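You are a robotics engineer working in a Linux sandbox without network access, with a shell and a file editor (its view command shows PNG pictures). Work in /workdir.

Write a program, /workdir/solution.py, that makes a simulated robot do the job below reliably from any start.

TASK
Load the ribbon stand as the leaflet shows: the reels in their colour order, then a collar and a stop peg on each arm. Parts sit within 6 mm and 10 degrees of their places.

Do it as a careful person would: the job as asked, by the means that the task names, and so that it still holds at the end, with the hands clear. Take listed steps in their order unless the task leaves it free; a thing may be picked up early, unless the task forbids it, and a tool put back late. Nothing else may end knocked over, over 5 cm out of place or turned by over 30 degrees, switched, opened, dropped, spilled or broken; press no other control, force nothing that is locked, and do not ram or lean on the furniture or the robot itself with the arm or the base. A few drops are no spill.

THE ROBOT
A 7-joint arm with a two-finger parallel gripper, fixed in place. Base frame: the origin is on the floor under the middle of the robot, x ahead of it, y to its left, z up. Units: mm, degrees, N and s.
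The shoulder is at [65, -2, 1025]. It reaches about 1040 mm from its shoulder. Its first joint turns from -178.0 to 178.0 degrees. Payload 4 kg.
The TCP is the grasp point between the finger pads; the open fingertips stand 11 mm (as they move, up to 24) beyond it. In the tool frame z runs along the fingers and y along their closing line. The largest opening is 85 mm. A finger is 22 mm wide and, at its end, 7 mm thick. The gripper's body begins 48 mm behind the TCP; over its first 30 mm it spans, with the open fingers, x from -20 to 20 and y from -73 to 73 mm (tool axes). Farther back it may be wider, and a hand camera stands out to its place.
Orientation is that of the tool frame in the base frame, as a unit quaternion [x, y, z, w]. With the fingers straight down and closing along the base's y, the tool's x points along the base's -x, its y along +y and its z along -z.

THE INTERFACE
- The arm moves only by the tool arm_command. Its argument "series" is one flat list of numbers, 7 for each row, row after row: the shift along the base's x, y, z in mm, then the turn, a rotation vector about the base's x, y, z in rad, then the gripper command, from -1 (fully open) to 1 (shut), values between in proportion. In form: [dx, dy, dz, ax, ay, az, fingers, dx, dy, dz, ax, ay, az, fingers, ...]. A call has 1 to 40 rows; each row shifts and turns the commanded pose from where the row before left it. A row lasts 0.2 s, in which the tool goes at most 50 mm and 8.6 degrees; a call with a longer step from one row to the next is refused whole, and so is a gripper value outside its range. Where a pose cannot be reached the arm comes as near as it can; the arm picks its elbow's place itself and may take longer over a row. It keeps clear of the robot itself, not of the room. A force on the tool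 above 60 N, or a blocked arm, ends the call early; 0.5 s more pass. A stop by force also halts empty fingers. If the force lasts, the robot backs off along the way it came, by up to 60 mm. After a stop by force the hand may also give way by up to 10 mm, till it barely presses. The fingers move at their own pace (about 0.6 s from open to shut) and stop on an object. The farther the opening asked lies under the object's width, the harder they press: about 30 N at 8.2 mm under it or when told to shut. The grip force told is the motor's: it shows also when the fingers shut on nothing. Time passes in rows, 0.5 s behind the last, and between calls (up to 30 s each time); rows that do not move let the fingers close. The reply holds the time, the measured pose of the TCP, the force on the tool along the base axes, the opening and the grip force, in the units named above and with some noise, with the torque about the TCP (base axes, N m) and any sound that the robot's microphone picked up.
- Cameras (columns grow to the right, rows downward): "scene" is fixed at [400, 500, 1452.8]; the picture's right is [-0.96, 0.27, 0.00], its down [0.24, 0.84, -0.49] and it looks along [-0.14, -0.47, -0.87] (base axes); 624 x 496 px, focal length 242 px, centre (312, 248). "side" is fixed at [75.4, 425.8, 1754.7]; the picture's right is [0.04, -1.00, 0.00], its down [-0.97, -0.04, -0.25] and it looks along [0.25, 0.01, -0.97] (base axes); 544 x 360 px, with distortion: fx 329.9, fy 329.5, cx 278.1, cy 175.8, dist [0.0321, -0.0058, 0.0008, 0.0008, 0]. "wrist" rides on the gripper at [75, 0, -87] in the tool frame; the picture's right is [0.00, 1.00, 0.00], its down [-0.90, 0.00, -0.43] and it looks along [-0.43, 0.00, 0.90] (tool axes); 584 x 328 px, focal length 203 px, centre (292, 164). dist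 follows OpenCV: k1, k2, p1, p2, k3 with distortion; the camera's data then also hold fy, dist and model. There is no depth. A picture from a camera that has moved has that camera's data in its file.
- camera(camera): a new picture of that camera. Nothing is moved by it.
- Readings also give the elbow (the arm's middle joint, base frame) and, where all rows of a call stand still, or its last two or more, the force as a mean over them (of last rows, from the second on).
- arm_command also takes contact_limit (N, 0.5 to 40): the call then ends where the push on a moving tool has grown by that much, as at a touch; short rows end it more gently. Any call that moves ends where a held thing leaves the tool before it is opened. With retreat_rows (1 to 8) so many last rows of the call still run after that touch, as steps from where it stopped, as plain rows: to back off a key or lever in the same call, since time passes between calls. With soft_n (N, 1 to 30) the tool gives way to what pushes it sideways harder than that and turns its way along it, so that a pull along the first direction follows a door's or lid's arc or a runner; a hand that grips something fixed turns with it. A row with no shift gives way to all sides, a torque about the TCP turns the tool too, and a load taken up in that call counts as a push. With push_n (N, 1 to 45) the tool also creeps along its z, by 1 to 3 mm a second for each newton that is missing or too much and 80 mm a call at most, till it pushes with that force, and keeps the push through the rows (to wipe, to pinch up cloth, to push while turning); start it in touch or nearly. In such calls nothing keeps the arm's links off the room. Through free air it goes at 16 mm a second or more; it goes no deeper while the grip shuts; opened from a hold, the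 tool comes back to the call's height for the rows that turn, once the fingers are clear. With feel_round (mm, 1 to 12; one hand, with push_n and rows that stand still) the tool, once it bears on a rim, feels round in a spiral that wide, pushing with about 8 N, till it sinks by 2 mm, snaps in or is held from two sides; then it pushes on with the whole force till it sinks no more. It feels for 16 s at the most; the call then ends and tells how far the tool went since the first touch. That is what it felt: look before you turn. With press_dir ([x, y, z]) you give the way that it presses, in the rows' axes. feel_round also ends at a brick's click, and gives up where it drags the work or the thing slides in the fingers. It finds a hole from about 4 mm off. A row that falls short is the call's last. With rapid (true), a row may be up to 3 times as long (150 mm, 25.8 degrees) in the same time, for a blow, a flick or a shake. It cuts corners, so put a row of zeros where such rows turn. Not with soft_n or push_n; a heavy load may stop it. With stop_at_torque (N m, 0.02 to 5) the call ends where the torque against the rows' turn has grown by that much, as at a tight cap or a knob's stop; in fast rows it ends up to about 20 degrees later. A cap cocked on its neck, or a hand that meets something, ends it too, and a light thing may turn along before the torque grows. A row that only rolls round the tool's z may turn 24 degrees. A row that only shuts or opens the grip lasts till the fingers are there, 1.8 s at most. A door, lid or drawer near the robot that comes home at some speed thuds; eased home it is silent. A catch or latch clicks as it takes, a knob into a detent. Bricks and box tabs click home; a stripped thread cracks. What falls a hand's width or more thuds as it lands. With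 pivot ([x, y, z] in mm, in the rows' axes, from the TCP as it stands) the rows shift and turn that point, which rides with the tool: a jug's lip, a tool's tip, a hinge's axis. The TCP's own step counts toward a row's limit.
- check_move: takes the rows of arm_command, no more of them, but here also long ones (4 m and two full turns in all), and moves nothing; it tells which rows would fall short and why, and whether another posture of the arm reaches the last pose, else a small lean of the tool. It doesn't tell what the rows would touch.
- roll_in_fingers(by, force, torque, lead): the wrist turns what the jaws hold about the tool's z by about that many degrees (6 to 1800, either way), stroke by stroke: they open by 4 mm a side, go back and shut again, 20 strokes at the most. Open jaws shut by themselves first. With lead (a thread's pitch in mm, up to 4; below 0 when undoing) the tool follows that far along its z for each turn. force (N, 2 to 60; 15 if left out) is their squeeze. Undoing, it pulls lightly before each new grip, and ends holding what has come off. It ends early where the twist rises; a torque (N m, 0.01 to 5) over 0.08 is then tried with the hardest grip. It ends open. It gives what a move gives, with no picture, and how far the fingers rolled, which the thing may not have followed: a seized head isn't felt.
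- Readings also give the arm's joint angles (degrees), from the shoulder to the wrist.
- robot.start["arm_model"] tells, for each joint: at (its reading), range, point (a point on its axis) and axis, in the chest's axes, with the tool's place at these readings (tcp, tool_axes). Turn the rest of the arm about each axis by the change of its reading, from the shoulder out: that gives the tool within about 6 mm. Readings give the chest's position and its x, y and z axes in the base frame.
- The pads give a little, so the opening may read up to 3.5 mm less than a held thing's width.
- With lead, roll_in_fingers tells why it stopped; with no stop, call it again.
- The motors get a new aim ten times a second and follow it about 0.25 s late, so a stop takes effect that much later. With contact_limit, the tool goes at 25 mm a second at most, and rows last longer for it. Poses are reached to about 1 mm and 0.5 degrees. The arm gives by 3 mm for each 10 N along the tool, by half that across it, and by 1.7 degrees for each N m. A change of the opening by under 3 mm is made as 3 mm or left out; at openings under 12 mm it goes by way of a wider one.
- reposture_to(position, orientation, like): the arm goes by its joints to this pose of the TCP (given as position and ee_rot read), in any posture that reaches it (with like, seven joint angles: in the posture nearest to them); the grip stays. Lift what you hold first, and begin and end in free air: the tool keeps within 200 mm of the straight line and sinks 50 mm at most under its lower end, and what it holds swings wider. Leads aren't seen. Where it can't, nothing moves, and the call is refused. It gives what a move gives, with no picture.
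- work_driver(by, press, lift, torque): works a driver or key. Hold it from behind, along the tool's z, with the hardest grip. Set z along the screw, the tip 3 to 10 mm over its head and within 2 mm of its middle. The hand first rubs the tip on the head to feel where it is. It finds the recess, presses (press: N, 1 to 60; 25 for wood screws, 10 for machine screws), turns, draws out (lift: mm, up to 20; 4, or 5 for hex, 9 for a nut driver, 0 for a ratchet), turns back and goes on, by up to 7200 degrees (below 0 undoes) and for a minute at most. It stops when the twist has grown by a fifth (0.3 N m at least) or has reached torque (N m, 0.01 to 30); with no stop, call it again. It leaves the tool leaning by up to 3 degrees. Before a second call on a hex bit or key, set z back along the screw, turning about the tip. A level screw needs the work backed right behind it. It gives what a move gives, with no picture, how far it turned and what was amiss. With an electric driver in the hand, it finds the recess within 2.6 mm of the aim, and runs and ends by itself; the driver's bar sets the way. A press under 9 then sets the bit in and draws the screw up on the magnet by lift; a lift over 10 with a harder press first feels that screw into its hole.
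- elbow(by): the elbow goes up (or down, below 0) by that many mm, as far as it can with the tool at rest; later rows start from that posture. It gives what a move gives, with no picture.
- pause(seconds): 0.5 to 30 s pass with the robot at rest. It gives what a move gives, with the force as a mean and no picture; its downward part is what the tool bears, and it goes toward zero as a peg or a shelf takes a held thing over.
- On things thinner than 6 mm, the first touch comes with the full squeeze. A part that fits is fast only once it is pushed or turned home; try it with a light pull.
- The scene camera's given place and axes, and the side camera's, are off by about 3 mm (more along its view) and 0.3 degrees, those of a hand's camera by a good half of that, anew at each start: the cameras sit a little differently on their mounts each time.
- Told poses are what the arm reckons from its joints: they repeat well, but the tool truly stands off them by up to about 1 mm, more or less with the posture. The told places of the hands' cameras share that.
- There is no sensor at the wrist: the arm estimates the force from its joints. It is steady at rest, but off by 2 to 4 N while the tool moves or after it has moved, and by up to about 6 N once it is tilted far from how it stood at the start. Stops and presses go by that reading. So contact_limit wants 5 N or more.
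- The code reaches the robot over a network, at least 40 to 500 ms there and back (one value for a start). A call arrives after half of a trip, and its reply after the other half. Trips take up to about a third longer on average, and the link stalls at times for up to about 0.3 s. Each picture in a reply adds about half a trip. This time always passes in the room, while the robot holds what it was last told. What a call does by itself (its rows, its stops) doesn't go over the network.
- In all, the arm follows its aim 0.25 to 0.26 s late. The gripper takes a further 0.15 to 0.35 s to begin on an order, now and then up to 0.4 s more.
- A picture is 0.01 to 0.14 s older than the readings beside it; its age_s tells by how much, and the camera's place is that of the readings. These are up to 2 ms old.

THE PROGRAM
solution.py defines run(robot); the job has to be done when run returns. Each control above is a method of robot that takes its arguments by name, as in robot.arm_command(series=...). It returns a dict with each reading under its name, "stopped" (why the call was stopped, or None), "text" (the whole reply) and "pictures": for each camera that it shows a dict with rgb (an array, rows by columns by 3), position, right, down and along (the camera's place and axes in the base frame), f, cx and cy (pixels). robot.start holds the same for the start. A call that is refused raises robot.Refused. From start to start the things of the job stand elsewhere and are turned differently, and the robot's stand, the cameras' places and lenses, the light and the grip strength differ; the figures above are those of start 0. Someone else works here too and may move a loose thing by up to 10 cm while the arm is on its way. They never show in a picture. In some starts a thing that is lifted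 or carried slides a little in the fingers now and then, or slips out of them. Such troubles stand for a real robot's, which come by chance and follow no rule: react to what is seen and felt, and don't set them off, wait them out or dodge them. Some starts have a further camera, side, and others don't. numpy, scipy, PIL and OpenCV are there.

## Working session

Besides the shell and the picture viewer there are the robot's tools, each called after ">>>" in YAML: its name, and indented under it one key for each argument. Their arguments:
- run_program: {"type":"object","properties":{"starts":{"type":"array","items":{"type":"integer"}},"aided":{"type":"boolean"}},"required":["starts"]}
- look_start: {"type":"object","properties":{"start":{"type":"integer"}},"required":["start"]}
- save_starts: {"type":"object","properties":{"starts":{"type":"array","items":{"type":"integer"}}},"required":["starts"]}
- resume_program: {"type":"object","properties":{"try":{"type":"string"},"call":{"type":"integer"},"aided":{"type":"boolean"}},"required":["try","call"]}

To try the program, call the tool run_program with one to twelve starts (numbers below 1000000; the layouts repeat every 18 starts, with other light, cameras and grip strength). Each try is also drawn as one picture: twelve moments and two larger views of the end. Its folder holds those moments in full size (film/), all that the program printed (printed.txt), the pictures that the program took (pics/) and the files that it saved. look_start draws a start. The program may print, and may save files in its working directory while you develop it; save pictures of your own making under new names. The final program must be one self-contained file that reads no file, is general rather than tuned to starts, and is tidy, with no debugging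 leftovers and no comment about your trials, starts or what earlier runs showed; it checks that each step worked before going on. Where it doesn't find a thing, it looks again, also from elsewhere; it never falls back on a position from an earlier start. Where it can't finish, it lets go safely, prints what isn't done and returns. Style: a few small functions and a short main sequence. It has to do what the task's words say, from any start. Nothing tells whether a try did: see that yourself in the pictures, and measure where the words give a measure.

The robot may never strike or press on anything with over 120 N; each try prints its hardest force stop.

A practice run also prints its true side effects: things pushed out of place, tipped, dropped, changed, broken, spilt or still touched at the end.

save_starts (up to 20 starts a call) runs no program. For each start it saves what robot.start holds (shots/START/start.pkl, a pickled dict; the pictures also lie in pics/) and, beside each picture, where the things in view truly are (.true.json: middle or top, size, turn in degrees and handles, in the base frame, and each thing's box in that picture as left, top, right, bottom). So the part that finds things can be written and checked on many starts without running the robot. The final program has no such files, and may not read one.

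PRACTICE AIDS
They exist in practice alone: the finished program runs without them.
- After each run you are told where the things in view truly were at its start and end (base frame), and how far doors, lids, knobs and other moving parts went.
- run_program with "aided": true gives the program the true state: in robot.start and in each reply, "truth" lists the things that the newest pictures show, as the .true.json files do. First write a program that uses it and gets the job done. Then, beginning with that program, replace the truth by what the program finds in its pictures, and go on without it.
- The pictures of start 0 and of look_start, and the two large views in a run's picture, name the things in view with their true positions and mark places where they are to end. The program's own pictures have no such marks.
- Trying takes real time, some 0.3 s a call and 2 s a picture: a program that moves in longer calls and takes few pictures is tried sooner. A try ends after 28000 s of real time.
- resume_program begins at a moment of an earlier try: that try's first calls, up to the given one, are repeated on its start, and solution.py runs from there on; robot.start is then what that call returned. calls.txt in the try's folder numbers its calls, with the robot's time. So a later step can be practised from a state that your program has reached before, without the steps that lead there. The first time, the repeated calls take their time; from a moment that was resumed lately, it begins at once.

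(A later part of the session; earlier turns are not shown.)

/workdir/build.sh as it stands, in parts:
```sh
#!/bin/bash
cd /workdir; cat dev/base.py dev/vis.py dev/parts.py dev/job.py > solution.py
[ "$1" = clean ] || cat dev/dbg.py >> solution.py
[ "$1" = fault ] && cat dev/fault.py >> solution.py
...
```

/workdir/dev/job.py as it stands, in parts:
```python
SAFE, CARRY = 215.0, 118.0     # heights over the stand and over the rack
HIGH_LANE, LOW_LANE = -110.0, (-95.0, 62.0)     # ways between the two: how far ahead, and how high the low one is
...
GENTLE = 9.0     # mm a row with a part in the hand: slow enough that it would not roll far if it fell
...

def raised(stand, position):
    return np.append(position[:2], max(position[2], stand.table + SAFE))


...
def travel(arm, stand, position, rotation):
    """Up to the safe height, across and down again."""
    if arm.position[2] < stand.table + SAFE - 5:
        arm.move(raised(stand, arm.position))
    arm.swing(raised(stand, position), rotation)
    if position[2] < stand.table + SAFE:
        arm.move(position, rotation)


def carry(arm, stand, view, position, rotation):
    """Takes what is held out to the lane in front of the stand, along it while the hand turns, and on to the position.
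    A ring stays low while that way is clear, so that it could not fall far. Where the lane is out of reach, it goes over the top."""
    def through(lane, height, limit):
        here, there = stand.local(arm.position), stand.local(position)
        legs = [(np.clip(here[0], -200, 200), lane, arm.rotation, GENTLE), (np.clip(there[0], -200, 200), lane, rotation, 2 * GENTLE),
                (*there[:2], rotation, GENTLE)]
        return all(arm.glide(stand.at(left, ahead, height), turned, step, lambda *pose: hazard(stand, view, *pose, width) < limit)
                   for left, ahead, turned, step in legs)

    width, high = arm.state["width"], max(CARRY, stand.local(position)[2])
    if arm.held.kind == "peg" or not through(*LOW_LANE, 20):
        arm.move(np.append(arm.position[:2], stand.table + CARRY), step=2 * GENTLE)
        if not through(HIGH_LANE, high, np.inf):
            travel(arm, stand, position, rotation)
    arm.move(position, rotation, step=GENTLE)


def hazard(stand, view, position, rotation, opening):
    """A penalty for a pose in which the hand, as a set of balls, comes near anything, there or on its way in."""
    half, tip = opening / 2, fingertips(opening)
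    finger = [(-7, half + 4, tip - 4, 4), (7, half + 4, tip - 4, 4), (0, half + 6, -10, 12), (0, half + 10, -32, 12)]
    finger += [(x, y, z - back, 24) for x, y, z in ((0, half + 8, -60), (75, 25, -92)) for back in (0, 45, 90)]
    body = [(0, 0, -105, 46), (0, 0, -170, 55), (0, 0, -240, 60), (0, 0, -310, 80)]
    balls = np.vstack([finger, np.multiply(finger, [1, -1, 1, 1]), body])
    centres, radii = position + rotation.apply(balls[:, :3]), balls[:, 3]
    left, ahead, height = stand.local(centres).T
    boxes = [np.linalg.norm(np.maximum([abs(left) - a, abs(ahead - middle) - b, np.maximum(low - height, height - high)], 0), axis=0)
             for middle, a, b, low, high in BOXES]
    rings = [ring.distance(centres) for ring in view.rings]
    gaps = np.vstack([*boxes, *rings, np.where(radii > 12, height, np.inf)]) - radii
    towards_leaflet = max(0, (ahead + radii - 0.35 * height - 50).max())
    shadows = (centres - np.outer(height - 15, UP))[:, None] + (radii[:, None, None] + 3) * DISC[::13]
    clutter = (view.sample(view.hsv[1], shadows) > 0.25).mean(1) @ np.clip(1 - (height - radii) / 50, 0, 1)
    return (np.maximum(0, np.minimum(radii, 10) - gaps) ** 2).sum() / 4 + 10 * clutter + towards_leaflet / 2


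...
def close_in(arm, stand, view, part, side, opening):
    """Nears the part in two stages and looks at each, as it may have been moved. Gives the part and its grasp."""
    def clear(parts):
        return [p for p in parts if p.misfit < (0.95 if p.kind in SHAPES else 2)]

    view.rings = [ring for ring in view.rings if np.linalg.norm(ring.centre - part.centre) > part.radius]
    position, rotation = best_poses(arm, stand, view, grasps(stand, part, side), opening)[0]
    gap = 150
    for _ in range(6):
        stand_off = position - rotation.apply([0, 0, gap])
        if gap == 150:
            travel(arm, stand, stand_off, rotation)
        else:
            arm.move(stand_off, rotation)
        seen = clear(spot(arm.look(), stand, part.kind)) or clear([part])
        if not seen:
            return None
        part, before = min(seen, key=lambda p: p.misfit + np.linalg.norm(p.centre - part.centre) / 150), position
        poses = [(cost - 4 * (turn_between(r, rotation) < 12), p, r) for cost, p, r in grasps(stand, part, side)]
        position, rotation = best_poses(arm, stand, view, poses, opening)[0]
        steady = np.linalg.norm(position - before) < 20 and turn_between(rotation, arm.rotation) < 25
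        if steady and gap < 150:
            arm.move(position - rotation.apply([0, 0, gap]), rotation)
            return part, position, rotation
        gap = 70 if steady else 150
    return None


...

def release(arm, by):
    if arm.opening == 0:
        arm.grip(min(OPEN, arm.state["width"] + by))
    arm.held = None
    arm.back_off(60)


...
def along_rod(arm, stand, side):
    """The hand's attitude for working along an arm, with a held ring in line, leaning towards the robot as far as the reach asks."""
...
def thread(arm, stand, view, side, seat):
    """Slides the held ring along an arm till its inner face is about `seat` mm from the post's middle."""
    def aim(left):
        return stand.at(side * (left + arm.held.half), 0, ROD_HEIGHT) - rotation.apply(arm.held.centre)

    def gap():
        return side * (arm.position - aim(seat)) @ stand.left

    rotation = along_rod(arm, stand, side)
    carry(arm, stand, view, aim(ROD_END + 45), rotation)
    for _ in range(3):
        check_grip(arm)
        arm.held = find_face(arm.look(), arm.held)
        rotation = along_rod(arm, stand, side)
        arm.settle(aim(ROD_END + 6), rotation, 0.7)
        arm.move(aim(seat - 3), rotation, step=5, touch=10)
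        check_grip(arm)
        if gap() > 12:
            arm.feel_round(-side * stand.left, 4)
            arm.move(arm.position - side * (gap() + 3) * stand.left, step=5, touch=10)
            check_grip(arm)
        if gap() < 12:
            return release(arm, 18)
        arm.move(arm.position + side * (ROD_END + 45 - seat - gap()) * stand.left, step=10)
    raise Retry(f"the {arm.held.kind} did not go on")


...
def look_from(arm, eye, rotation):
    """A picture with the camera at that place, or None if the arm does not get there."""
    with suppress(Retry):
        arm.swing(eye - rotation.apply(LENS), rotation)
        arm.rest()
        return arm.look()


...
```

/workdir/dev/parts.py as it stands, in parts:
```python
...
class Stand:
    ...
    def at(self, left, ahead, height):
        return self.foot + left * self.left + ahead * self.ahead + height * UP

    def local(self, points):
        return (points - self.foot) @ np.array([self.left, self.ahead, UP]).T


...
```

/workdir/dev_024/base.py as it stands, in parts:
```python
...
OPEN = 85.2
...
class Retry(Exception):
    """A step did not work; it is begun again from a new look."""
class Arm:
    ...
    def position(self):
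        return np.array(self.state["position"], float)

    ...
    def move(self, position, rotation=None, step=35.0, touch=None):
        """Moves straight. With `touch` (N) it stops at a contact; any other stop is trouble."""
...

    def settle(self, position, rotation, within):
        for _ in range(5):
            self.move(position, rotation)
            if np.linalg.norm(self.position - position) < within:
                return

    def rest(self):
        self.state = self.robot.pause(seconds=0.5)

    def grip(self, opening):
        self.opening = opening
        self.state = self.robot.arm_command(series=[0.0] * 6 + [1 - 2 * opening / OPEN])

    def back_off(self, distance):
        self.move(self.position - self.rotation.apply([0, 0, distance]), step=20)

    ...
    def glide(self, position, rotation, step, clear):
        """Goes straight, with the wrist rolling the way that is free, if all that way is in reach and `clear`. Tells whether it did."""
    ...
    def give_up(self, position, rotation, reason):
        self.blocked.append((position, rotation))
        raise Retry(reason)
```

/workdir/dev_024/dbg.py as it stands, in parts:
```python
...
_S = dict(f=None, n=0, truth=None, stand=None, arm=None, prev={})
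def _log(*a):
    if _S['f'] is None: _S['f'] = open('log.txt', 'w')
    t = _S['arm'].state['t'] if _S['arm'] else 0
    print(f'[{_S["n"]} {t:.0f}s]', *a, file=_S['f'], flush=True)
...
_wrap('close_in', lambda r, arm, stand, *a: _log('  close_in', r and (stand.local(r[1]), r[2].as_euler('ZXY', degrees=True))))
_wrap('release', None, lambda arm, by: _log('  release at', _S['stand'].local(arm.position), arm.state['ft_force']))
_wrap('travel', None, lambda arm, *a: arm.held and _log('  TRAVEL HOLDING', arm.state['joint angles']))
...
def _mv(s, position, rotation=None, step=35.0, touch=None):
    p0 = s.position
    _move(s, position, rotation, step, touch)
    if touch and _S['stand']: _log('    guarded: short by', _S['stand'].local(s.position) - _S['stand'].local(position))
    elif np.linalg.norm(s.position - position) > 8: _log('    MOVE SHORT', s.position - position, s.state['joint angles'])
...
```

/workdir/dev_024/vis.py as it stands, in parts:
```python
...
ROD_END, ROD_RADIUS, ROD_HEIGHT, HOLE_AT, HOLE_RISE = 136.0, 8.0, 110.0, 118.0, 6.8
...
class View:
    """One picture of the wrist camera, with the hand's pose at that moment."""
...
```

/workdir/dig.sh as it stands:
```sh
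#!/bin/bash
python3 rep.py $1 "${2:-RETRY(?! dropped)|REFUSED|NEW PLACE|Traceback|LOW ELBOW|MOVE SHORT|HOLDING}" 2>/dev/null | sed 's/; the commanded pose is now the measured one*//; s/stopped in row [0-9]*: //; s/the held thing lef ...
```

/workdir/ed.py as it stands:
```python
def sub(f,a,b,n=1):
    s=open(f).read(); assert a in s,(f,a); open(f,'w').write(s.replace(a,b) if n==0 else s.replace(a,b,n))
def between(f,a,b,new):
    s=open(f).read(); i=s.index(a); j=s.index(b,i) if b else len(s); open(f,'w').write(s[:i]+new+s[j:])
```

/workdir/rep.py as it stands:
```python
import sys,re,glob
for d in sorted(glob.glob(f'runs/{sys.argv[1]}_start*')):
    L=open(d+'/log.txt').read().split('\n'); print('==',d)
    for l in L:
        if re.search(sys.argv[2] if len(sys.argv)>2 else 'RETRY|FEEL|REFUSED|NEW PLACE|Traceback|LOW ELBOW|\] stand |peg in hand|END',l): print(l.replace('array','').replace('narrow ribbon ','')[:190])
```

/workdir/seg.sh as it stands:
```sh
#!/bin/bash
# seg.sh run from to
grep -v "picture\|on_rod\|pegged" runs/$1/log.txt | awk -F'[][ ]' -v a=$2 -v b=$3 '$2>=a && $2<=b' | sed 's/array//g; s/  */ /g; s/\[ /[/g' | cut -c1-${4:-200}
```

```bash
cd /workdir && cat > e2.py <<'E'
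from ed import *
J='dev/job.py'; B='dev/base.py'; P='dev/parts.py'
sub(B,'''    def settle(self''','''    def approach(self, position, rotation):
        """Moves slowly to a pose near other things, and gives up at a touch."""
        self.move(position, rotation, touch=15)
        if self.state["stopped"]:
            self.give_up(position, rotation, self.state["stopped"])

    def settle(self''')
sub(J,'''def raised(stand, position):
    return np.append(position[:2], max(position[2], stand.table + SAFE))''','''def raised(stand, position, height=SAFE):
    return np.append(position[:2], max(position[2], stand.table + height))''')
sub(J,'''    if position[2] < stand.table + SAFE:
        arm.move(position, rotation)''','''    if position[2] < stand.table + SAFE:
        arm.approach(position, rotation)''')
between(J,'def carry(','def hazard(','''def carry(arm, stand, view, position, rotation):
    """Takes what is held out to a lane in front of the stand, along it while the hand turns, and on to the position.

    A ring stays low while that way is clear, so that it could not fall far. Where no lane will do, it goes over the top.
    """
    def through(lane, height, limit):
        def clear(*pose):
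            return hazard(stand, view, *pose, arm.state["width"]) < limit

        here, there = stand.local(arm.position), stand.local(position)
        legs = [(np.clip(here[0], -200, 200), lane, arm.rotation, GENTLE),
                (np.clip(there[0], -200, 200), lane, rotation, 2 * GENTLE), (*there[:2], rotation, GENTLE)]
        in_front = here[1] < (15 if abs(here[0]) > ROD_END + 40 else -45)
        return in_front and all(arm.glide(stand.at(left, ahead, height), turned, step, clear) for left, ahead, turned, step in legs)

    if arm.held.kind == "peg" or not through(*LOW_LANE, 20):
        arm.move(raised(stand, arm.position, CARRY), step=2 * GENTLE)
        if not through(HIGH_LANE, max(CARRY, stand.local(position)[2]), np.inf):
            travel(arm, stand, position, rotation)
    arm.move(position, rotation, step=GENTLE)


''')
sub(J,'''            arm.move(stand_off, rotation)''','''            arm.approach(stand_off, rotation)''')
sub(J,'''            arm.move(position - rotation.apply([0, 0, gap]), rotation)''','''            arm.approach(position - rotation.apply([0, 0, gap]), rotation)''')
sub(J,'''def release(arm, by):
    if arm.opening == 0:
        arm.grip(min(OPEN, arm.state["width"] + by))
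    arm.held = None
    arm.back_off(60)''','''def release(arm, by, aside=0.0):
    if arm.opening == 0:
        arm.grip(min(OPEN, arm.state["width"] + by))
    arm.held = None
    arm.move(arm.position + aside)
    arm.back_off(60)''')
sub(J,'''            return release(arm, 18)''','''            return release(arm, 18, side * 7 * stand.left)''')
sub(J,'''        with suppress(Retry):
            if not arm.held or''','''        with suppress(Retry):
            arm.rest()
            if not arm.held or''')
sub(J,'''    rotation = along_rod(arm, stand, side)
    def aim(left):
        return stand.at(side * (left + 11), 0, ROD_HEIGHT) - rotation.apply([0, 0, 14])

''','''    def aim(left):
        return stand.at(side * (left + 11), 0, ROD_HEIGHT) - rotation.apply([0, 0, 14])

    rotation = along_rod(arm, stand, side)
''')
sub('dev/dbg.py',"lambda arm, by: _log('  release","lambda arm, *a: _log('  release")
sub('dev/dbg.py',"    if touch and _S['stand']: _log(","    if touch and _S['stand'] and (touch < 15 or s.state['stopped']): _log(")
E
python3 e2.py
cp dev/fault.py dev/fault_old.py
cat > dev/fault.py <<'E'


# ---------------------------------------------------------------- practice only: deliberate drops behind the rod
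_F = dict(rng=None, count={})
_thread = thread
def thread(arm, stand, view, side, seat):
    if _F['rng'] is None: _F['rng'] = np.random.default_rng(int(abs(View.mount).sum() * 1e4))
    rng, key = _F['rng'], (arm.held.kind, side)
    if key not in _F['count']:
        _F['count'][key] = 1
        if abs(arm.held.pitch) < 5 and rng.random() < 0.5:
            r = along_rod(arm, stand, side)
            p = stand.at(side * rng.uniform(156, 194), -20, CARRY)
            carry(arm, stand, view, p, r)
            v = rng.uniform(8, 30)
            _log('RETRY-DROP', arm.held.kind, stand.local(arm.position), v * 5)
            arm.opening = OPEN
            arm.state = arm.robot.arm_command(series=[*(stand.ahead * v), 0, 0, 0, -1] * 3); arm.rest(); arm.grip(0); raise Retry('dropped')
    return _thread(arm, stand, view, side, seat)
E
./build.sh fault
```

```text
(no output)
```

>>> run_program:
  starts: [70,72,73,75,78,82]
  aided: true

```text
start 70: the program ran to its end; ended at 1895 s after 903 calls; force stops 0; side effects: none; picture: runs/025_start70/film.png
truly, at the start (base frame, mm): narrow ribbon reel middle [332.0, 464.0, 763.0], turned 130.0 degrees; narrow ribbon reel middle [549.0, 247.0, 763.0], turned 130.0 degrees; narrow ribbon reel middle [373.0, 423.0, 763.0], turned 130.0 degrees; narrow ribbon reel middle [590.0, 206.0, 763.0], turned 130.0 degrees; narrow ribbon reel middle [291.0, 505.0, 763.0], turned 130.0 degrees; narrow ribbon reel middle [508.0, 288.0, 763.0], turned 130.0 degrees; wooden collar middle [250.0, 546.0, 754.0], turned -49.0 degrees; stop peg middle [466.0, 390.0, 737.0], turned 26.0 degrees; wooden collar middle [631.0, 165.0, 754.0], turned -49.0 degrees; stop peg middle [444.0, 247.0, 737.0], turned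 65.0 degrees
truly, at the end (base frame, mm): narrow ribbon reel middle [537.0, 492.0, 838.0], turned 45.0 degrees; narrow ribbon reel middle [519.0, 510.0, 838.0], turned -135.0 degrees; narrow ribbon reel middle [501.0, 529.0, 838.0], turned -135.0 degrees; narrow ribbon reel middle [577.0, 453.0, 838.0], turned -135.0 degrees; narrow ribbon reel middle [595.0, 434.0, 838.0], turned 45.0 degrees; narrow ribbon reel middle [614.0, 416.0, 838.0], turned 45.0 degrees; wooden collar middle [486.0, 543.0, 838.0], turned 45.0 degrees; stop peg middle [641.0, 389.0, 844.0], turned 173.0 degrees; wooden collar middle [628.0, 402.0, 838.0], turned -135.0 degrees; stop peg middle [474.0, 556.0, 844.0], turned 101.0 degrees
truly, parts that move: light switch rocker turns from -7 (shut) to 7 (open) degrees: 7 at the start, 7 to 7 on the way, 7 at the end

start 72: the program ran to its end; ended at 892 s after 474 calls; force stops 0; side effects: none; picture: runs/025_start72/film.png
truly, at the start (base frame, mm): narrow ribbon reel middle [226.0, 499.0, 763.0], turned 130.0 degrees; narrow ribbon reel middle [443.0, 283.0, 763.0], turned 130.0 degrees; narrow ribbon reel middle [267.0, 458.0, 763.0], turned 130.0 degrees; narrow ribbon reel middle [484.0, 242.0, 763.0], turned 130.0 degrees; narrow ribbon reel middle [185.0, 540.0, 763.0], turned 130.0 degrees; narrow ribbon reel middle [402.0, 324.0, 763.0], turned 130.0 degrees; wooden collar middle [144.0, 581.0, 754.0], turned -49.0 degrees; stop peg middle [219.0, 417.0, 737.0], turned 17.0 degrees; wooden collar middle [525.0, 201.0, 754.0], turned -49.0 degrees; stop peg middle [582.0, 234.0, 737.0], turned 8.0 degrees
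truly, at the end (base frame, mm): narrow ribbon reel middle [431.0, 527.0, 838.0], turned 45.0 degrees; narrow ribbon reel middle [413.0, 546.0, 838.0], turned 45.0 degrees; narrow ribbon reel middle [395.0, 564.0, 838.0], turned 45.0 degrees; narrow ribbon reel middle [471.0, 488.0, 838.0], turned 45.0 degrees; narrow ribbon reel middle [489.0, 469.0, 838.0], turned 45.0 degrees; narrow ribbon reel middle [508.0, 451.0, 838.0], turned 45.0 degrees; wooden collar middle [380.0, 578.0, 838.0], turned 45.0 degrees; stop peg middle [368.0, 591.0, 844.0], turned 79.0 degrees; wooden collar middle [522.0, 437.0, 838.0], turned -135.0 degrees; stop peg middle [535.0, 425.0, 844.0], turned -169.0 degrees
truly, parts that move: light switch rocker turns from -7 (shut) to 7 (open) degrees: 7 at the start, 7 to 7 on the way, 7 at the end

start 73: the program ran to its end; ended at 995 s after 556 calls; force stops 0; side effects: none; picture: runs/025_start73/film.png
truly, at the start (base frame, mm): narrow ribbon reel middle [368.0, 429.0, 763.0], turned 130.0 degrees; narrow ribbon reel middle [584.0, 212.0, 763.0], turned 130.0 degrees; narrow ribbon reel middle [409.0, 387.0, 763.0], turned 130.0 degrees; narrow ribbon reel middle [625.0, 171.0, 763.0], turned 130.0 degrees; narrow ribbon reel middle [327.0, 470.0, 763.0], turned 130.0 degrees; narrow ribbon reel middle [543.0, 253.0, 763.0], turned 130.0 degrees; wooden collar middle [286.0, 511.0, 754.0], turned -49.0 degrees; stop peg middle [479.0, 189.0, 737.0], turned 168.0 degrees; wooden collar middle [666.0, 130.0, 754.0], turned -49.0 degrees; stop peg middle [468.0, 469.0, 737.0], turned 11.0 degrees
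truly, at the end (base frame, mm): narrow ribbon reel middle [573.0, 457.0, 838.0], turned -135.0 degrees; narrow ribbon reel middle [554.0, 475.0, 838.0], turned 45.0 degrees; narrow ribbon reel middle [535.0, 494.0, 838.0], turned 45.0 degrees; narrow ribbon reel middle [612.0, 417.0, 838.0], turned 45.0 degrees; narrow ribbon reel middle [631.0, 399.0, 838.0], turned 45.0 degrees; narrow ribbon reel middle [649.0, 380.0, 838.0], turned 45.0 degrees; wooden collar middle [664.0, 366.0, 838.0], turned 45.0 degrees; stop peg middle [479.0, 189.0, 737.0], turned 168.0 degrees; wooden collar middle [993.0, 578.0, 750.0], turned -140.0 degrees; stop peg middle [468.0, 469.0, 737.0], turned 11.0 degrees
truly, parts that move: light switch rocker turns from -7 (shut) to 7 (open) degrees: 7 at the start, 7 to 7 on the way, 7 at the end
Stopped: no collar in sight
Not done: collar on the left arm
Not done: rings on the right arm
Not done: rings on the left arm
Not done: peg on the right arm
Not done: peg on the left arm

start 75: the program ran to its end; ended at 1402 s after 691 calls; force stops 0; side effects: none; picture: runs/025_start75/film.png
truly, at the start (base frame, mm): narrow ribbon reel middle [262.0, 464.0, 763.0], turned 130.0 degrees; narrow ribbon reel middle [478.0, 247.0, 763.0], turned 130.0 degrees; narrow ribbon reel middle [303.0, 423.0, 763.0], turned 130.0 degrees; narrow ribbon reel middle [519.0, 206.0, 763.0], turned 130.0 degrees; narrow ribbon reel middle [221.0, 505.0, 763.0], turned 130.0 degrees; narrow ribbon reel middle [437.0, 288.0, 763.0], turned 130.0 degrees; wooden collar middle [180.0, 546.0, 754.0], turned -49.0 degrees; stop peg middle [384.0, 241.0, 737.0], turned 80.0 degrees; wooden collar middle [560.0, 165.0, 754.0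], turned -49.0 degrees; stop peg middle [342.0, 523.0, 737.0], turned -179.0 degrees
truly, at the end (base frame, mm): narrow ribbon reel middle [467.0, 492.0, 838.0], turned 45.0 degrees; narrow ribbon reel middle [448.0, 511.0, 838.0], turned -135.0 degrees; narrow ribbon reel middle [430.0, 529.0, 838.0], turned -135.0 degrees; narrow ribbon reel middle [506.0, 453.0, 838.0], turned 45.0 degrees; narrow ribbon reel middle [525.0, 434.0, 838.0], turned 45.0 degrees; narrow ribbon reel middle [543.0, 416.0, 838.0], turned 45.0 degrees; wooden collar middle [416.0, 543.0, 838.0], turned -135.0 degrees; stop peg middle [569.0, 389.0, 844.0], turned 146.0 degrees; wooden collar middle [557.0, 402.0, 838.0], turned 45.0 degrees; stop peg middle [403.0, 555.0, 844.0], turned 102.0 degrees
truly, parts that move: light switch rocker turns from -7 (shut) to 7 (open) degrees: 7 at the start, 7 to 7 on the way, 7 at the end

start 78: the program ran to its end; ended at 1378 s after 742 calls; force stops 0; side effects: none; picture: runs/025_start78/film.png
truly, at the start (base frame, mm): narrow ribbon reel middle [191.0, 393.0, 763.0], turned 130.0 degrees; narrow ribbon reel middle [407.0, 177.0, 763.0], turned 130.0 degrees; narrow ribbon reel middle [232.0, 352.0, 763.0], turned 130.0 degrees; narrow ribbon reel middle [448.0, 136.0, 763.0], turned 130.0 degrees; narrow ribbon reel middle [150.0, 434.0, 763.0], turned 130.0 degrees; narrow ribbon reel middle [366.0, 218.0, 763.0], turned 130.0 degrees; wooden collar middle [109.0, 475.0, 754.0], turned -49.0 degrees; stop peg middle [355.0, 290.0, 737.0], turned -32.0 degrees; wooden collar middle [489.0, 95.0, 754.0], turned -49.0 degrees; stop peg middle [304.0, 461.0, 737.0], turned 134.0 degrees
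truly, at the end (base frame, mm): narrow ribbon reel middle [396.0, 422.0, 838.0], turned -135.0 degrees; narrow ribbon reel middle [377.0, 440.0, 838.0], turned -135.0 degrees; narrow ribbon reel middle [359.0, 459.0, 838.0], turned -134.0 degrees; narrow ribbon reel middle [436.0, 382.0, 838.0], turned 45.0 degrees; narrow ribbon reel middle [454.0, 363.0, 838.0], turned 45.0 degrees; narrow ribbon reel middle [472.0, 345.0, 838.0], turned 45.0 degrees; wooden collar middle [344.0, 473.0, 838.0], turned 46.0 degrees; stop peg middle [499.0, 318.0, 844.0], turned -171.0 degrees; wooden collar middle [487.0, 331.0, 838.0], turned 45.0 degrees; stop peg middle [333.0, 485.0, 844.0], turned -124.0 degrees
truly, parts that move: light switch rocker turns from -7 (shut) to 7 (open) degrees: 7 at the start, 7 to 7 on the way, 7 at the end

start 82: the program ran to its end; ended at 1492 s after 681 calls; force stops 1, the hardest at 60 N; side effects: none; picture: runs/025_start82/film.png
truly, at the start (base frame, mm): narrow ribbon reel middle [297.0, 570.0, 763.0], turned 130.0 degrees; narrow ribbon reel middle [513.0, 354.0, 763.0], turned 130.0 degrees; narrow ribbon reel middle [338.0, 529.0, 763.0], turned 130.0 degrees; narrow ribbon reel middle [554.0, 313.0, 763.0], turned 130.0 degrees; narrow ribbon reel middle [256.0, 611.0, 763.0], turned 130.0 degrees; narrow ribbon reel middle [472.0, 395.0, 763.0], turned 130.0 degrees; wooden collar middle [215.0, 652.0, 754.0], turned -49.0 degrees; stop peg middle [509.0, 263.0, 737.0], turned 79.0 degrees; wooden collar middle [595.0, 272.0, 754.0], turned -49.0 degrees; stop peg middle [628.0, 401.0, 737.0], turned 85.0 degrees; waxed holder block middle [723.0, 129.0, 746.0], turned 43.0 degrees
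truly, at the end (base frame, mm): narrow ribbon reel middle [502.0, 598.0, 838.0], turned 45.0 degrees; narrow ribbon reel middle [484.0, 617.0, 838.0], turned 45.0 degrees; narrow ribbon reel middle [462.0, 638.0, 838.0], turned 45.0 degrees; narrow ribbon reel middle [542.0, 559.0, 838.0], turned 45.0 degrees; narrow ribbon reel middle [560.0, 540.0, 838.0], turned 45.0 degrees; narrow ribbon reel middle [578.0, 522.0, 838.0], turned 45.0 degrees; wooden collar middle [448.0, 652.0, 838.0], turned 45.0 degrees; stop peg middle [606.0, 495.0, 844.0], turned 147.0 degrees; wooden collar middle [593.0, 508.0, 838.0], turned 45.0 degrees; stop peg middle [438.0, 662.0, 844.0], turned 124.0 degrees
truly, parts that move: light switch rocker turns from -7 (shut) to 7 (open) degrees: 7 at the start, 7 to 7 on the way, 7 at the end
```

```bash
cd /workdir && ./dig.sh 025 'RETRY(?! dropped| the peg needs)|REFUSED|Traceback|LOW ELBOW|MOVE SHORT|NEW PLACE (reel|wooden|collar)|picked \w+ \[.*\] \[ ?-?0\. +-?1\. ' 125 | awk '!/no collar in sight/ || n++<2'
```

```text
== runs/025_start70
[60 103s] RETRY-DROP blue [-181.8 -19.4 118.3] 79.77803108958419
[82 148s] RETRY the blue needs another grasp at [-179.6 -33.7 80.1] w 58.8
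[167 325s] RETRY-DROP pink [-175.5 -20.2 118.4] 41.66679317580517
[219 433s] RETRY-DROP yellow [177.8 -19.4 118.5] 105.9906675528557
[231 451s] RETRY no yellow in sight at [-170.2 -231.4 359.3] w 84.8
[252 491s] RETRY SLIP at [195.5 -1.8 174.8] w 13.6
[270 527s] RETRY the yellow needs another grasp at [304.3 12.9 34. ] w 57.6
[329 649s] RETRY-DROP purple [-175.3 -19.5 118.5] 41.13729778209514
[351 692s] RETRY the purple needs another grasp at [-232.5 -9.3 32.4] w 58.4
[411 813s] RETRY-DROP green [167.3 -19.6 118.4] 135.23859818532588
[423 831s] RETRY no green in sight at [-170.4 -231.2 359.6] w 84.8
[430 842s] RETRY no green in sight at [169.9 -231.1 359.3] w 84.8
[437 851s] RETRY no green in sight at [0.1 -151. 359.3] w 84.8
[444 862s] RETRY no green in sight at [-279.7 -131.1 358.9] w 84.8
[461 898s] RETRY the green needs another grasp at [155.9 22.8 80.5] w 58.8
[463 905s] MOVE SHORT [-5.7 -0.8 -19.1] [74.3, 69.0, 1.2, 44.4, 46.0, 72.7, 74.9]
[466 913s] MOVE SHORT [-3.1 -2.6 -19.8] [73.2, 71.1, -0.1, 38.9, 44.0, 80.4, 84.7]
[469 920s] MOVE SHORT [-1.7 -1.9 -13.9] [73.0, 74.0, 0.0, 31.9, 42.8, 89.8, 94.2]
[473 925s] LOW ELBOW [185.9, 399.0, 1066.1] [73.2, 84.4, 1.1, 22.2, 41.6, 95.0, 99.6]
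[474 930s] LOW ELBOW [185.9, 399.0, 1066.1] [73.2, 84.4, 1.1, 22.2, 41.6, 95.0, 99.6]
[475 931s] LOW ELBOW [185.9, 399.0, 1066.1] [73.2, 84.4, 1.1, 22.2, 41.6, 95.0, 99.6]
[476 932s] LOW ELBOW [165.0, 406.8, 1024.1] [76.3, 90.1, 2.3, 1.1, 41.6, 108.2, 107.9]
[477 934s] LOW ELBOW [165.0, 406.8, 1024.1] [76.3, 90.0, 2.3, 1.1, 41.5, 108.2, 107.9]
[478 936s] LOW ELBOW [165.1, 407.0, 1033.0] [76.3, 88.9, 2.4, 1.7, 41.6, 108.6, 108.3]
[478 937s] MOVE SHORT [-0.1 0. -127.8] [76.3, 88.9, 2.4, 1.7, 41.6, 108.6, 108.3]
[481 945s] RETRY no green in sight at [-199.9 -11.3 359.4] w 85.2
[498 980s] RETRY the green needs another grasp at [150.3 -96.1 80.4] w 58.4
[556 1094s] RETRY-DROP collar [-167.8 -19.8 118. ] 148.22112955946588
[567 1113s] NEW PLACE wooden collar [-204.6 89.6 5.8] -26.0 180
[584 1163s] RETRY the collar needs another grasp at [-207.3 83.5 36.3] w 40.0
[588 1171s] REFUSED reposture_to it found no way there; nothing moved
[602 1208s] NEW PLACE wooden collar [-261.2 -65.9 18.8] 60.0 90
[809 1679s] RETRY out of reach at [-319.1 -120.3 132.9] w 50.4
[845 1774s] RETRY no peg in sight at [-219.4 -66.3 174.8] w 50.4
== runs/025_start72
[112 198s] RETRY-DROP pink [-173.4 -20.3 118.4] 56.807893554433086
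[247 448s] RETRY-DROP collar [-160.2 -20.4 118.5] 45.314956527382286
[258 466s] NEW PLACE wooden collar [-152.5 12.5 19.2] -135.0 90
[432 813s] REFUSED reposture_to it found no way there; nothing moved
[432 813s] RETRY it found no way there; nothing moved at [180.7 -35.9 215.1] w 84.7
== runs/025_start73
[88 146s] RETRY-DROP red [160.9 -19.3 117.8] 97.11205628048009
[100 164s] RETRY no red in sight at [-169.9 -231.5 359.3] w 84.8
[177 308s] RETRY-DROP yellow [173.9 -20. 119.3] 60.51258191617646
[199 350s] RETRY the yellow needs another grasp at [242.4 33.6 33.4] w 58.9
[203 358s] REFUSED reposture_to it found no way there; nothing moved
[284 519s] RETRY-DROP green [192.5 -20.4 118.4] 110.29189493802788
[311 569s] picked green [0.9 0. 10.4] [0. 1. 0.] w 25.9
[311 569s] RETRY the green needs another grasp at [205.2 131.8 49.2] w 25.9
[369 678s] RETRY-DROP collar [-174.3 -20.5 118.9] 94.8815974166011
[380 695s] NEW PLACE wooden collar [-184.3 382.6 19. ] -140.0 90
[414 763s] RETRY no collar in sight at [0.3 -250.8 359.5] w 66.4
[421 772s] RETRY no collar in sight at [-169.8 -230.8 359.3] w 66.4
== runs/025_start75
[87 154s] RETRY-DROP red [171.1 -20.3 117.8] 40.15027822381626
[109 198s] RETRY the red needs another grasp at [238.2 21.9 33.4] w 58.1
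[113 207s] REFUSED reposture_to it found no way there; nothing moved
[172 340s] RETRY-DROP pink [-180.9 -19.9 118.8] 147.29072527011718
[224 449s] RETRY-DROP yellow [176. -19.8 117.6] 149.2311740525019
[252 506s] RETRY the yellow needs another grasp at [271.3 182.1 34.1] w 58.3
[256 516s] REFUSED reposture_to it found no way there; nothing moved
[259 523s] REFUSED reposture_to it found no way there; nothing moved
[262 530s] REFUSED reposture_to it found no way there; nothing moved
[273 558s] RETRY no yellow in sight at [170.1 -231.3 359.4] w 85.3
[290 590s] RETRY the yellow needs another grasp at [270. 183.4 33.7] w 58.3
[373 768s] RETRY-DROP green [191.5 -19.5 118.6] 58.444703858083585
[385 788s] RETRY no green in sight at [-169.9 -231.4 359.3] w 85.3
[402 825s] RETRY the green needs another grasp at [176.8 -2.1 79.8] w 58.9
[490 998s] RETRY-DROP collar [165.5 -19.2 118.7] 78.91403859989825
[501 1014s] NEW PLACE wooden collar [160.5 37.5 19. ] -134.0 90
== runs/025_start78
[60 93s] RETRY-DROP blue [-167. -19.4 117.8] 118.75338475103298
[72 113s] RETRY no blue in sight at [-169.6 -231.6 359.5] w 85.3
[212 377s] RETRY-DROP purple [-159.7 -20.5 118.8] 145.12823426508987
[224 398s] RETRY no purple in sight at [-170.5 -231.3 359.4] w 85.3
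[231 410s] RETRY no purple in sight at [170.1 -231.1 359.7] w 85.3
[248 437s] picked purple [0.1 0. 9.5] [0. -1. -0.] w 25.8
[248 437s] RETRY the purple needs another grasp at [-170.5 139.5 50.9] w 25.8
[306 549s] RETRY-DROP green [164.4 -20.3 118.1] 92.93859316245182
[318 568s] RETRY no green in sight at [-170.2 -231.5 359.3] w 85.3
[531 982s] RETRY the fingers missed the peg at [125.4 -47.5 30.9] w 0.0
[551 1019s] RETRY the fingers missed the peg at [121. -41.7 31.6] w 0.0
[559 1031s] REFUSED reposture_to it found no way there; nothing moved
[559 1031s] RETRY it found no way there; nothing moved at [126.4 -64.6 215.3] w 84.7
[577 1065s] RETRY the fingers missed the peg at [122.6 -39.1 31.4] w 0.0
[597 1102s] RETRY the fingers missed the peg at [118.1 -35.1 30.9] w 0.0
[605 1113s] REFUSED reposture_to it found no way there; nothing moved
[605 1113s] RETRY it found no way there; nothing moved at [131.8 -51.7 215.9] w 85.3
[627 1155s] RETRY the fingers missed the peg at [109.2 -41.9 30.4] w 0.0
[639 1179s] RETRY no peg in sight at [186.6 -91.1 132.7] w 50.0
[703 1304s] MOVE SHORT [8.5 4.3 4. ] [67.6, 26.4, 31.3, 98.1, -36.5, 66.0, -66.6]
== runs/025_start82
[121 242s] RETRY-DROP pink [-157.8 -19.9 118.8] 91.15408373382884
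[143 290s] RETRY the pink needs another grasp at [-213.5 13.3 32.8] w 57.9
[147 299s] REFUSED reposture_to it found no way there; nothing moved
[150 306s] REFUSED reposture_to it found no way there; nothing moved
[262 567s] RETRY-DROP green [170.3 -20.1 118.2] 55.88915041993813
[289 628s] picked green [0.3 -0. 9.4] [0. 1. -0.] w 25.9
[289 628s] RETRY the green needs another grasp at [195.9 -28.5 104.4] w 25.9
[325 706s] RETRY SLIP at [193.6 -44.8 63. ] w 47.4
[346 750s] picked green [-0.5 0. 9.4] [-0. 1. -0.] w 25.9
[346 750s] RETRY the green needs another grasp at [193.4 -18. 50.5] w 25.9
[633 1386s] RETRY SLIP at [64.7 -91.1 118. ] w 0.0
```

```bash
cd /workdir && ./seg.sh 025_start70 450 500 200; echo; ./seg.sh 025_start75 245 292 200
```

```text
[450 871s] rings [('green', 102, 55, 13), ('collar', -292, -167, 7), ('collar', 386, 129, 22)] 5
[451 874s] spot green eye 470 [101.6 54.9 13. ] ax 0/1 m0.23 err [0.8 -0.7 1.2]
[454 884s] spot green eye 138 [102.3 54.3 13. ] ax 0/1 m0.26 err [1.4 -1.3 1.2]
[456 889s] spot green eye 83 [102.6 54.6 13. ] ax 0/1 m0.59 err [1.7 -1. 1.2]
[457 890s] close_in (([107.2, 51.9, 23.4]), ([-15., 0., 135.]))
[459 895s] guarded: short by [-0.3 -0.1 1.3]
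[461 898s] picked green [4.1 0. 11. ] [-0.7 0. -0.7] w 58.8
[461 898s] RETRY the green needs another grasp at [155.9 22.8 80.5] w 58.8
[462 900s] SET DOWN
[462 900s] carry to [189.2 -40.3 63.9] z [-61.2 35.3 -70.8] x [-61.3 35.4 70.6]
[463 905s] MOVE SHORT [-5.7 -0.8 -19.1] [74.3, 69.0, 1.2, 44.4, 46.0, 72.7, 74.9]
[463 905s] TRAVEL HOLDING [74.3, 69.0, 1.2, 44.4, 46.0, 72.7, 74.9]
[464 905s] arm_command STOP stopped in row 4: the arm was blocked [2.0, -1.5, -4.9] w 58.8
[465 908s] SET DOWN
[465 908s] carry to [189.2 -40.3 63.9] z [-61.2 35.3 -70.8] x [-61.3 35.4 70.6]
[466 913s] MOVE SHORT [-3.1 -2.6 -19.8] [73.2, 71.1, -0.1, 38.9, 44.0, 80.4, 84.7]
[466 913s] TRAVEL HOLDING [73.2, 71.1, -0.1, 38.9, 44.0, 80.4, 84.7]
[467 913s] arm_command STOP stopped in row 4: the arm was blocked [1.5, -1.5, -4.1] w 58.8
[468 916s] SET DOWN
[468 916s] carry to [189.2 -40.3 63.9] z [-61.2 35.3 -70.8] x [-61.3 35.4 70.6]
[469 920s] MOVE SHORT [-1.7 -1.9 -13.9] [73.0, 74.0, 0.0, 31.9, 42.8, 89.8, 94.2]
[469 920s] TRAVEL HOLDING [73.0, 74.0, 0.0, 31.9, 42.8, 89.8, 94.2]
[470 920s] arm_command STOP stopped in row 4: the arm was blocked [0.3, -3.0, -8.8] w 58.8
[472 923s] arm_command STOP stopped in row 4: touch [2.3, -0.4, -2.8] w 58.8
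[472 925s] guarded: short by [0.8 1.2 119.5]
[473 925s] arm_command STOP stopped in row 22: touch [4.8, 0.5, 3.1] w 58.8
[473 925s] LOW ELBOW [185.9, 399.0, 1066.1] [73.2, 84.4, 1.1, 22.2, 41.6, 95.0, 99.6]
[473 930s] guarded: short by [-1.3 0.6 39.9]
[473 930s] release at [129.4 -33. 35.6] [4.8, 0.5, 3.1]
[474 930s] LOW ELBOW [185.9, 399.0, 1066.1] [73.2, 84.4, 1.1, 22.2, 41.6, 95.0, 99.6]
[475 931s] LOW ELBOW [185.9, 399.0, 1066.1] [73.2, 84.4, 1.1, 22.2, 41.6, 95.0, 99.6]
[476 932s] LOW ELBOW [165.0, 406.8, 1024.1] [76.3, 90.1, 2.3, 1.1, 41.6, 108.2, 107.9]
[477 934s] LOW ELBOW [165.0, 406.8, 1024.1] [76.3, 90.0, 2.3, 1.1, 41.5, 108.2, 107.9]
[477 936s] OVERLOOK 6
[478 936s] LOW ELBOW [165.1, 407.0, 1033.0] [76.3, 88.9, 2.4, 1.7, 41.6, 108.6, 108.3]
[478 937s] MOVE SHORT [-0.1 0. -127.8] [76.3, 88.9, 2.4, 1.7, 41.6, 108.6, 108.3]
[480 942s] NEW PLACE narrow ribbon reel [119.2 -42. 11.8] -160.0 180
[480 942s] rings [('collar', 338, 298, 22)] 3
[481 945s] spot green eye 470 
[481 945s] RETRY no green in sight at [-199.9 -11.3 359.4] w 85.2
[482 947s] release at [-199.9 -11.3 359.4] [-0.5, 0.4, 0.5]
[485 950s] OVERLOOK 7
[487 953s] rings [('green', 118, -43, 13), ('collar', -290, -173, 7), ('collar', -113, 302, 22)] 5
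[488 956s] spot green eye 470 [118.2 -43.3 13. ] ax 0/1 m0.14 err [-1. -1.4 1.2]
[491 966s] spot green eye 244 [119.9 -43.4 13. ] ax 0/1 m0.23 err [0.6 -1.4 1.2]
[493 970s] spot green eye 187 [119.5 -43.3 13. ] ax 0/1 m0.13 err [0.3 -1.4 1.2]
[494 972s] close_in (([122.2, -48. , 23.4]), ([-165., 0., -135.]))
[496 976s] guarded: short by [-0.5 0.9 0.2]
[498 980s] picked green [-4.8 0. 11.3] [0.7 -0. -0.7] w 58.4
[498 980s] RETRY the green needs another grasp at [150.3 -96.1 80.4] w 58.4
[499 981s] SET DOWN
[499 981s] carry to [229.8 -40.7 63.6] z [-61.2 35.3 -70.8] x [61.3 -35.4 -70.6]

[245 492s] spot yellow eye 243 [271.2 187.7 13. ] ax 0/1 m0.64 err [-0.5 -0.2 1. ]
[247 497s] spot yellow eye 186 [271. 188. 13.] ax 0/1 m0.65 err [-0.7 0. 1. ]
[248 498s] close_in (([271. , 182.6, 23.4]), ([-135., 0., -135.]))
[250 503s] guarded: short by [1.4 -0.4 0.6]
[252 506s] picked yellow [-3.3 -0. 11.3] [0.7 0. -0.7] w 58.3
[252 506s] RETRY the yellow needs another grasp at [271.3 182.1 34.1] w 58.3
[253 507s] SET DOWN
[253 507s] carry to [229. -40.2 64.6] z [-61.5 35.6 -70.4] x [60.9 -35.3 -71. ]
[254 514s] TRAVEL HOLDING [70.6, 66.4, -3.8, 47.1, 44.1, 32.3, -57.1]
[256 516s] REFUSED reposture_to it found no way there; nothing moved
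[257 517s] SET DOWN
[257 517s] carry to [251. -40.2 64.6] z [61.6 35.4 -70.4] x [-61. -35.1 -71. ]
[258 523s] TRAVEL HOLDING [68.6, 61.0, -10.8, 41.6, 42.7, 42.7, -48.8]
[259 523s] REFUSED reposture_to it found no way there; nothing moved
[260 525s] SET DOWN
[260 525s] carry to [-190. -37.7 64.6] z [68.6 18.3 -70.4] x [-68. -18.1 -71. ]
[261 530s] TRAVEL HOLDING [68.6, 61.0, -10.9, 41.6, 42.7, 42.8, -48.7]
[262 530s] REFUSED reposture_to it found no way there; nothing moved
[264 539s] guarded: short by [0.5 0.2 -1.8]
[265 539s] arm_command STOP stopped in row 22: touch [-1.7, -2.4, -0.7] w 58.3
[265 544s] guarded: short by [-0.2 0.5 49.8]
[265 544s] release at [271.5 182.6 23.4] [-1.7, -2.4, -0.7]
[269 549s] OVERLOOK 2
[272 555s] rings [('collar', -286, -163, 7)] 4
[273 558s] spot yellow eye 468 
[273 558s] RETRY no yellow in sight at [170.1 -231.3 359.4] w 85.3
[274 559s] release at [170.1 -231.3 359.4] [-2.7, -1.1, -1.3]
[277 562s] OVERLOOK 3
[279 565s] rings [('yellow', 271, 188, 13)] 5
[280 568s] spot yellow eye 468 [270.6 188.3 13. ] ax 0/1 m0.53 err [-1.1 0.4 1. ]
[283 576s] spot yellow eye 242 [271.9 188.2 13. ] ax 0/1 m0.64 err [0.1 0.3 1. ]
[285 580s] spot yellow eye 186 [271.5 188.7 13. ] ax 0/1 m0.60 err [-0.3 0.7 1. ]
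[286 582s] close_in (([271.5, 183.3, 23.4]), ([-135., 0., -135.]))
[288 587s] guarded: short by [-0.4 -0.7 -0.1]
[290 590s] picked yellow [-2.9 -0. 11.9] [0.7 -0. -0.7] w 58.3
[290 590s] RETRY the yellow needs another grasp at [270. 183.4 33.7] w 58.3
[291 591s] SET DOWN
[291 591s] carry to [-267.4 -42.4 65.4] z [50.1 50. -70.6] x [-50. -49.9 -70.8]
[292 597s] TRAVEL HOLDING [70.2, 66.4, -4.2, 47.2, 44.3, 32.0, -56.8]
```

```bash
cd /workdir && grep -n "passed its limit" runs/025_start82/log.txt | cut -c1-250; ./seg.sh 025_start82 285 352 180; ./seg.sh 025_start82 380 560 180 | grep -v "spot\|rings\|close_in\|OVERLOOK"
```

```text
226:[327 707s]     arm_command STOP stopped in row 1: the force on the tool passed its limit at 60 N (the readings are from after the st  [0.9, 0.0, -0.8] w 0.0
[285 618s] close_in (([175.1, 11.7, 39.2]), ([17.6, 0. , 145. ]))
[287 623s] guarded: short by [-0.6 0.6 -0.6]
[289 628s] picked green [0.3 -0. 9.4] [0. 1. -0.] w 25.9
[289 628s] RETRY the green needs another grasp at [195.9 -28.5 104.4] w 25.9
[290 629s] SET DOWN
[290 629s] carry to [140.2 -89.8 68.4] z [0. 0. -100.] x [-70.5 -70.9 0. ]
[300 652s] arm_command STOP stopped in row 7: touch [-0.1, -0.3, 0.0] w 25.9
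[300 654s] guarded: short by [0.4 0.6 34.5]
[301 654s] arm_command STOP stopped in row 3: touch [-1.3, -0.4, -0.5] w 25.9
[301 656s] guarded: short by [-0.1 -0.1 50. ]
[301 656s] release at [140.7 -89.1 53.4] [-1.3, -0.4, -0.5]
[305 662s] OVERLOOK 2
[308 670s] NEW PLACE narrow ribbon reel [149.5 -80.5 29.8] -90.0 90
[308 670s] rings [('green', 150, -80, 31), ('collar', -287, -163, 7)] 3
[309 672s] spot green eye 469 [150.3 -80. 31. ] ax -0/0 m0.50 err [0.8 0.5 1.2]
[313 683s] spot green eye 266 [150.7 -82.2 31. ] ax -0/0 m0.59 err [1.3 -1.8 1.2]
[315 688s] spot green eye 188 [151. -82.2 31. ] ax -1/0 m0.56 err [1.6 -1.8 1.2]
[316 690s] close_in (([149.8, -83.5, 37.8]), ([-0.6, 15. , 180. ]))
[318 694s] guarded: short by [0.5 -0.1 -0. ]
[320 698s] picked green [-0.5 -0. 7.8] [-1. -0. -0.] w 58.2
[320 698s] carry to [194.5 -3.3 117. ] z [0.2 42.3 -90.6] x [100. -0.1 0.2]
[325 704s] arm_command STOP stopped in row 7: the held thing left the tool [-1.0, 1.5, 0.2] w 47.4
[325 706s] RETRY stopped in row 7: the held thing left the tool; the commanded pose is now the measured one at [193.6 -44.8 63. ] w 47.4
[326 707s] SET DOWN
[326 707s] carry to [60.4 -90.4 66.8] z [0.2 -0.2 -100. ] x [70.9 -70.5 0.2]
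[327 707s] arm_command STOP stopped in row 1: the force on the tool passed its limit at 60 N (the readings are from after the st [0.9, 0.0, -0.8] w 0.0
[328 712s] release at [195. -43.1 74.6] [0.9, 0.2, -0.8]
[332 719s] OVERLOOK 3
[335 726s] NEW PLACE narrow ribbon reel [193.1 -15.3 29.8] -134.0 90
[335 726s] rings [('green', 192, -16, 31)] 3
[336 730s] spot green eye 469 [192.4 -15.6 31. ] ax 136/0 m0.34 err [-0.7 -0.4 1.2]
[339 734s] spot green eye 287 [193.4 -15.7 31. ] ax 137/0 m1.48 err [0.3 -0.4 1.2]
[341 739s] spot green eye 213 [193.3 -15.4 31. ] ax -44/0 m1.63 err [0.1 -0.1 1.2]
[342 741s] close_in (([193.2, -18.8, 40.4]), ([-133.9, 0. , -160. ]))
[344 746s] guarded: short by [0.6 0.5 -0.8]
[346 750s] picked green [-0.5 0. 9.4] [-0. 1. -0.] w 25.9
[346 750s] RETRY the green needs another grasp at [193.4 -18. 50.5] w 25.9
[347 751s] SET DOWN
[347 751s] carry to [140.4 -89.6 68.4] z [0. 0. -100.] x [70.5 70.9 0. ]
[380 821s] guarded: short by [3.7 -0.3 0.8]
[380 821s] release at [82.9 -4.2 119. ] [-3.2, 5.8, -2.0]
[396 857s] guarded: short by [0.6 0.1 -0.2]
[398 860s] picked collar [-5.5 0. 7.2] [-1. -0. -0.] w 39.0
[398 860s] carry to [-193.5 -1.9 117. ] z [-0.4 25.9 -96.6] x [-100. -0.1 0.4]
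[403 871s] in hand collar [-5.2 -0. 4.8] pitch 0.0 was [-5.5 0. 7.2] true (([-5.7, -0.4, 3.7]), 90) w 39.0
[407 878s] guarded: short by [-3.7 0. 0.8]
[407 878s] release at [-105.9 -1.2 115.4] [3.3, -1.0, -0.6]
[423 914s] guarded: short by [-0.1 -0.3 -0.8]
[425 917s] picked collar [-6.3 0. 6.7] [1. -0. 0.] w 39.0
[425 917s] carry to [194.3 -2.8 116.1] z [0.2 42.3 -90.6] x [100. -0.1 0.2]
[430 927s] in hand collar [-6.1 -0. 5.2] pitch 0.9 was [-6.3 0. 6.7] true (([-5.9, 0.7, 3.9]), 90) w 39.0
[433 934s] guarded: short by [3.2 -1. -0.3]
[433 934s] release at [106.4 -3.1 114.2] [-3.1, 3.5, -1.2]
[444 962s] guarded: short by [-5.8 0.2 0.2]
[454 989s] guarded: short by [6.1 0. -0.5]
[469 1020s] guarded: short by [-0.8 0.1 3.7]
[471 1021s] before shutting (([-14. , 0.1, 16.4]), 90)
[473 1026s] picked peg [-0.9 -0. 17. ] [-1. 0. -0.] w 14.1
[473 1026s] insert
[473 1026s] RETRY the peg needs another grasp at [-223.9 -225.3 32.4] w 14.1
[474 1027s] SET DOWN
[474 1027s] carry to [-260.7 -90.4 54.1] z [-0.5 -0.3 -100. ] x [-86.4 -50.3 0.6]
[481 1044s] arm_command STOP stopped in row 10: touch [-0.8, -0.6, -0.1] w 14.1
[481 1047s] guarded: short by [-0.4 1.2 20.4]
[482 1047s] arm_command STOP stopped in row 3: touch [-1.2, -0.3, 0.9] w 14.1
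[482 1049s] guarded: short by [-0.1 0.4 50. ]
[482 1049s] release at [-261.5 -89.2 24.3] [-1.2, -0.3, 0.9]
[489 1064s] NEW PLACE stop peg [-250.7 -80.3 7.8] 15.0 90
[498 1090s] guarded: short by [-1.1 -0.7 1.9]
[500 1091s] before shutting (([0.9, 0.7, 25.3]), 90)
[502 1094s] picked peg [-8.1 0. 17.3] [0.7 -0. 0.7] w 14.1
[502 1094s] insert
[502 1094s] carry to [-130.9 -12.8 180.2] z [50. 50. -70.7] x [-50. -50. -70.7]
[513 1116s] peg in hand (([0.5, 0.1, 25.5]), 2) est [1. 0. 26.5] tcp [-130.6 -13. 167.2]
[514 1122s] guarded: short by [-0.1 0.1 -1.2]
[514 1122s] release at [-131. -12.7 143. ] [0.1, 1.4, -0.1]
[522 1133s] arm_command STOP stopped in row 16: touch [-1.0, 0.9, 0.0] w 0.0
[522 1137s] guarded: short by [-0.3 0. 6.4]
[536 1163s] arm_command STOP stopped in row 15: touch [-0.7, -0.2, 0.3] w 25.9
[536 1167s] guarded: short by [1.3 -0.6 4.4]
[538 1168s] before shutting (([-17.7, -0.4, 13.2]), 90)
[540 1172s] picked peg [-5.5 0. 18.5] [-0.9 -0. -0.3] w 13.4
[540 1172s] insert
[540 1172s] RETRY the peg needs another grasp at [-211.5 -45.6 36.5] w 13.4
[541 1173s] SET DOWN
[541 1173s] carry to [-261.2 -90.3 56.3] z [33.1 9. -93.9] x [90.7 24.6 34.3]
[550 1194s] arm_command STOP stopped in row 11: touch [-0.3, 0.3, -0.7] w 13.4
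[550 1197s] guarded: short by [-0.3 0.1 21. ]
[551 1197s] arm_command STOP stopped in row 3: touch [-0.5, 0.3, -0.3] w 13.4
[551 1198s] guarded: short by [-0. 0.1 50. ]
[551 1198s] release at [-261.5 -89.9 27.1] [-0.5, 0.3, -0.3]
[558 1210s] NEW PLACE stop peg [-276.2 -93.1 7.8] -150.0 90
```

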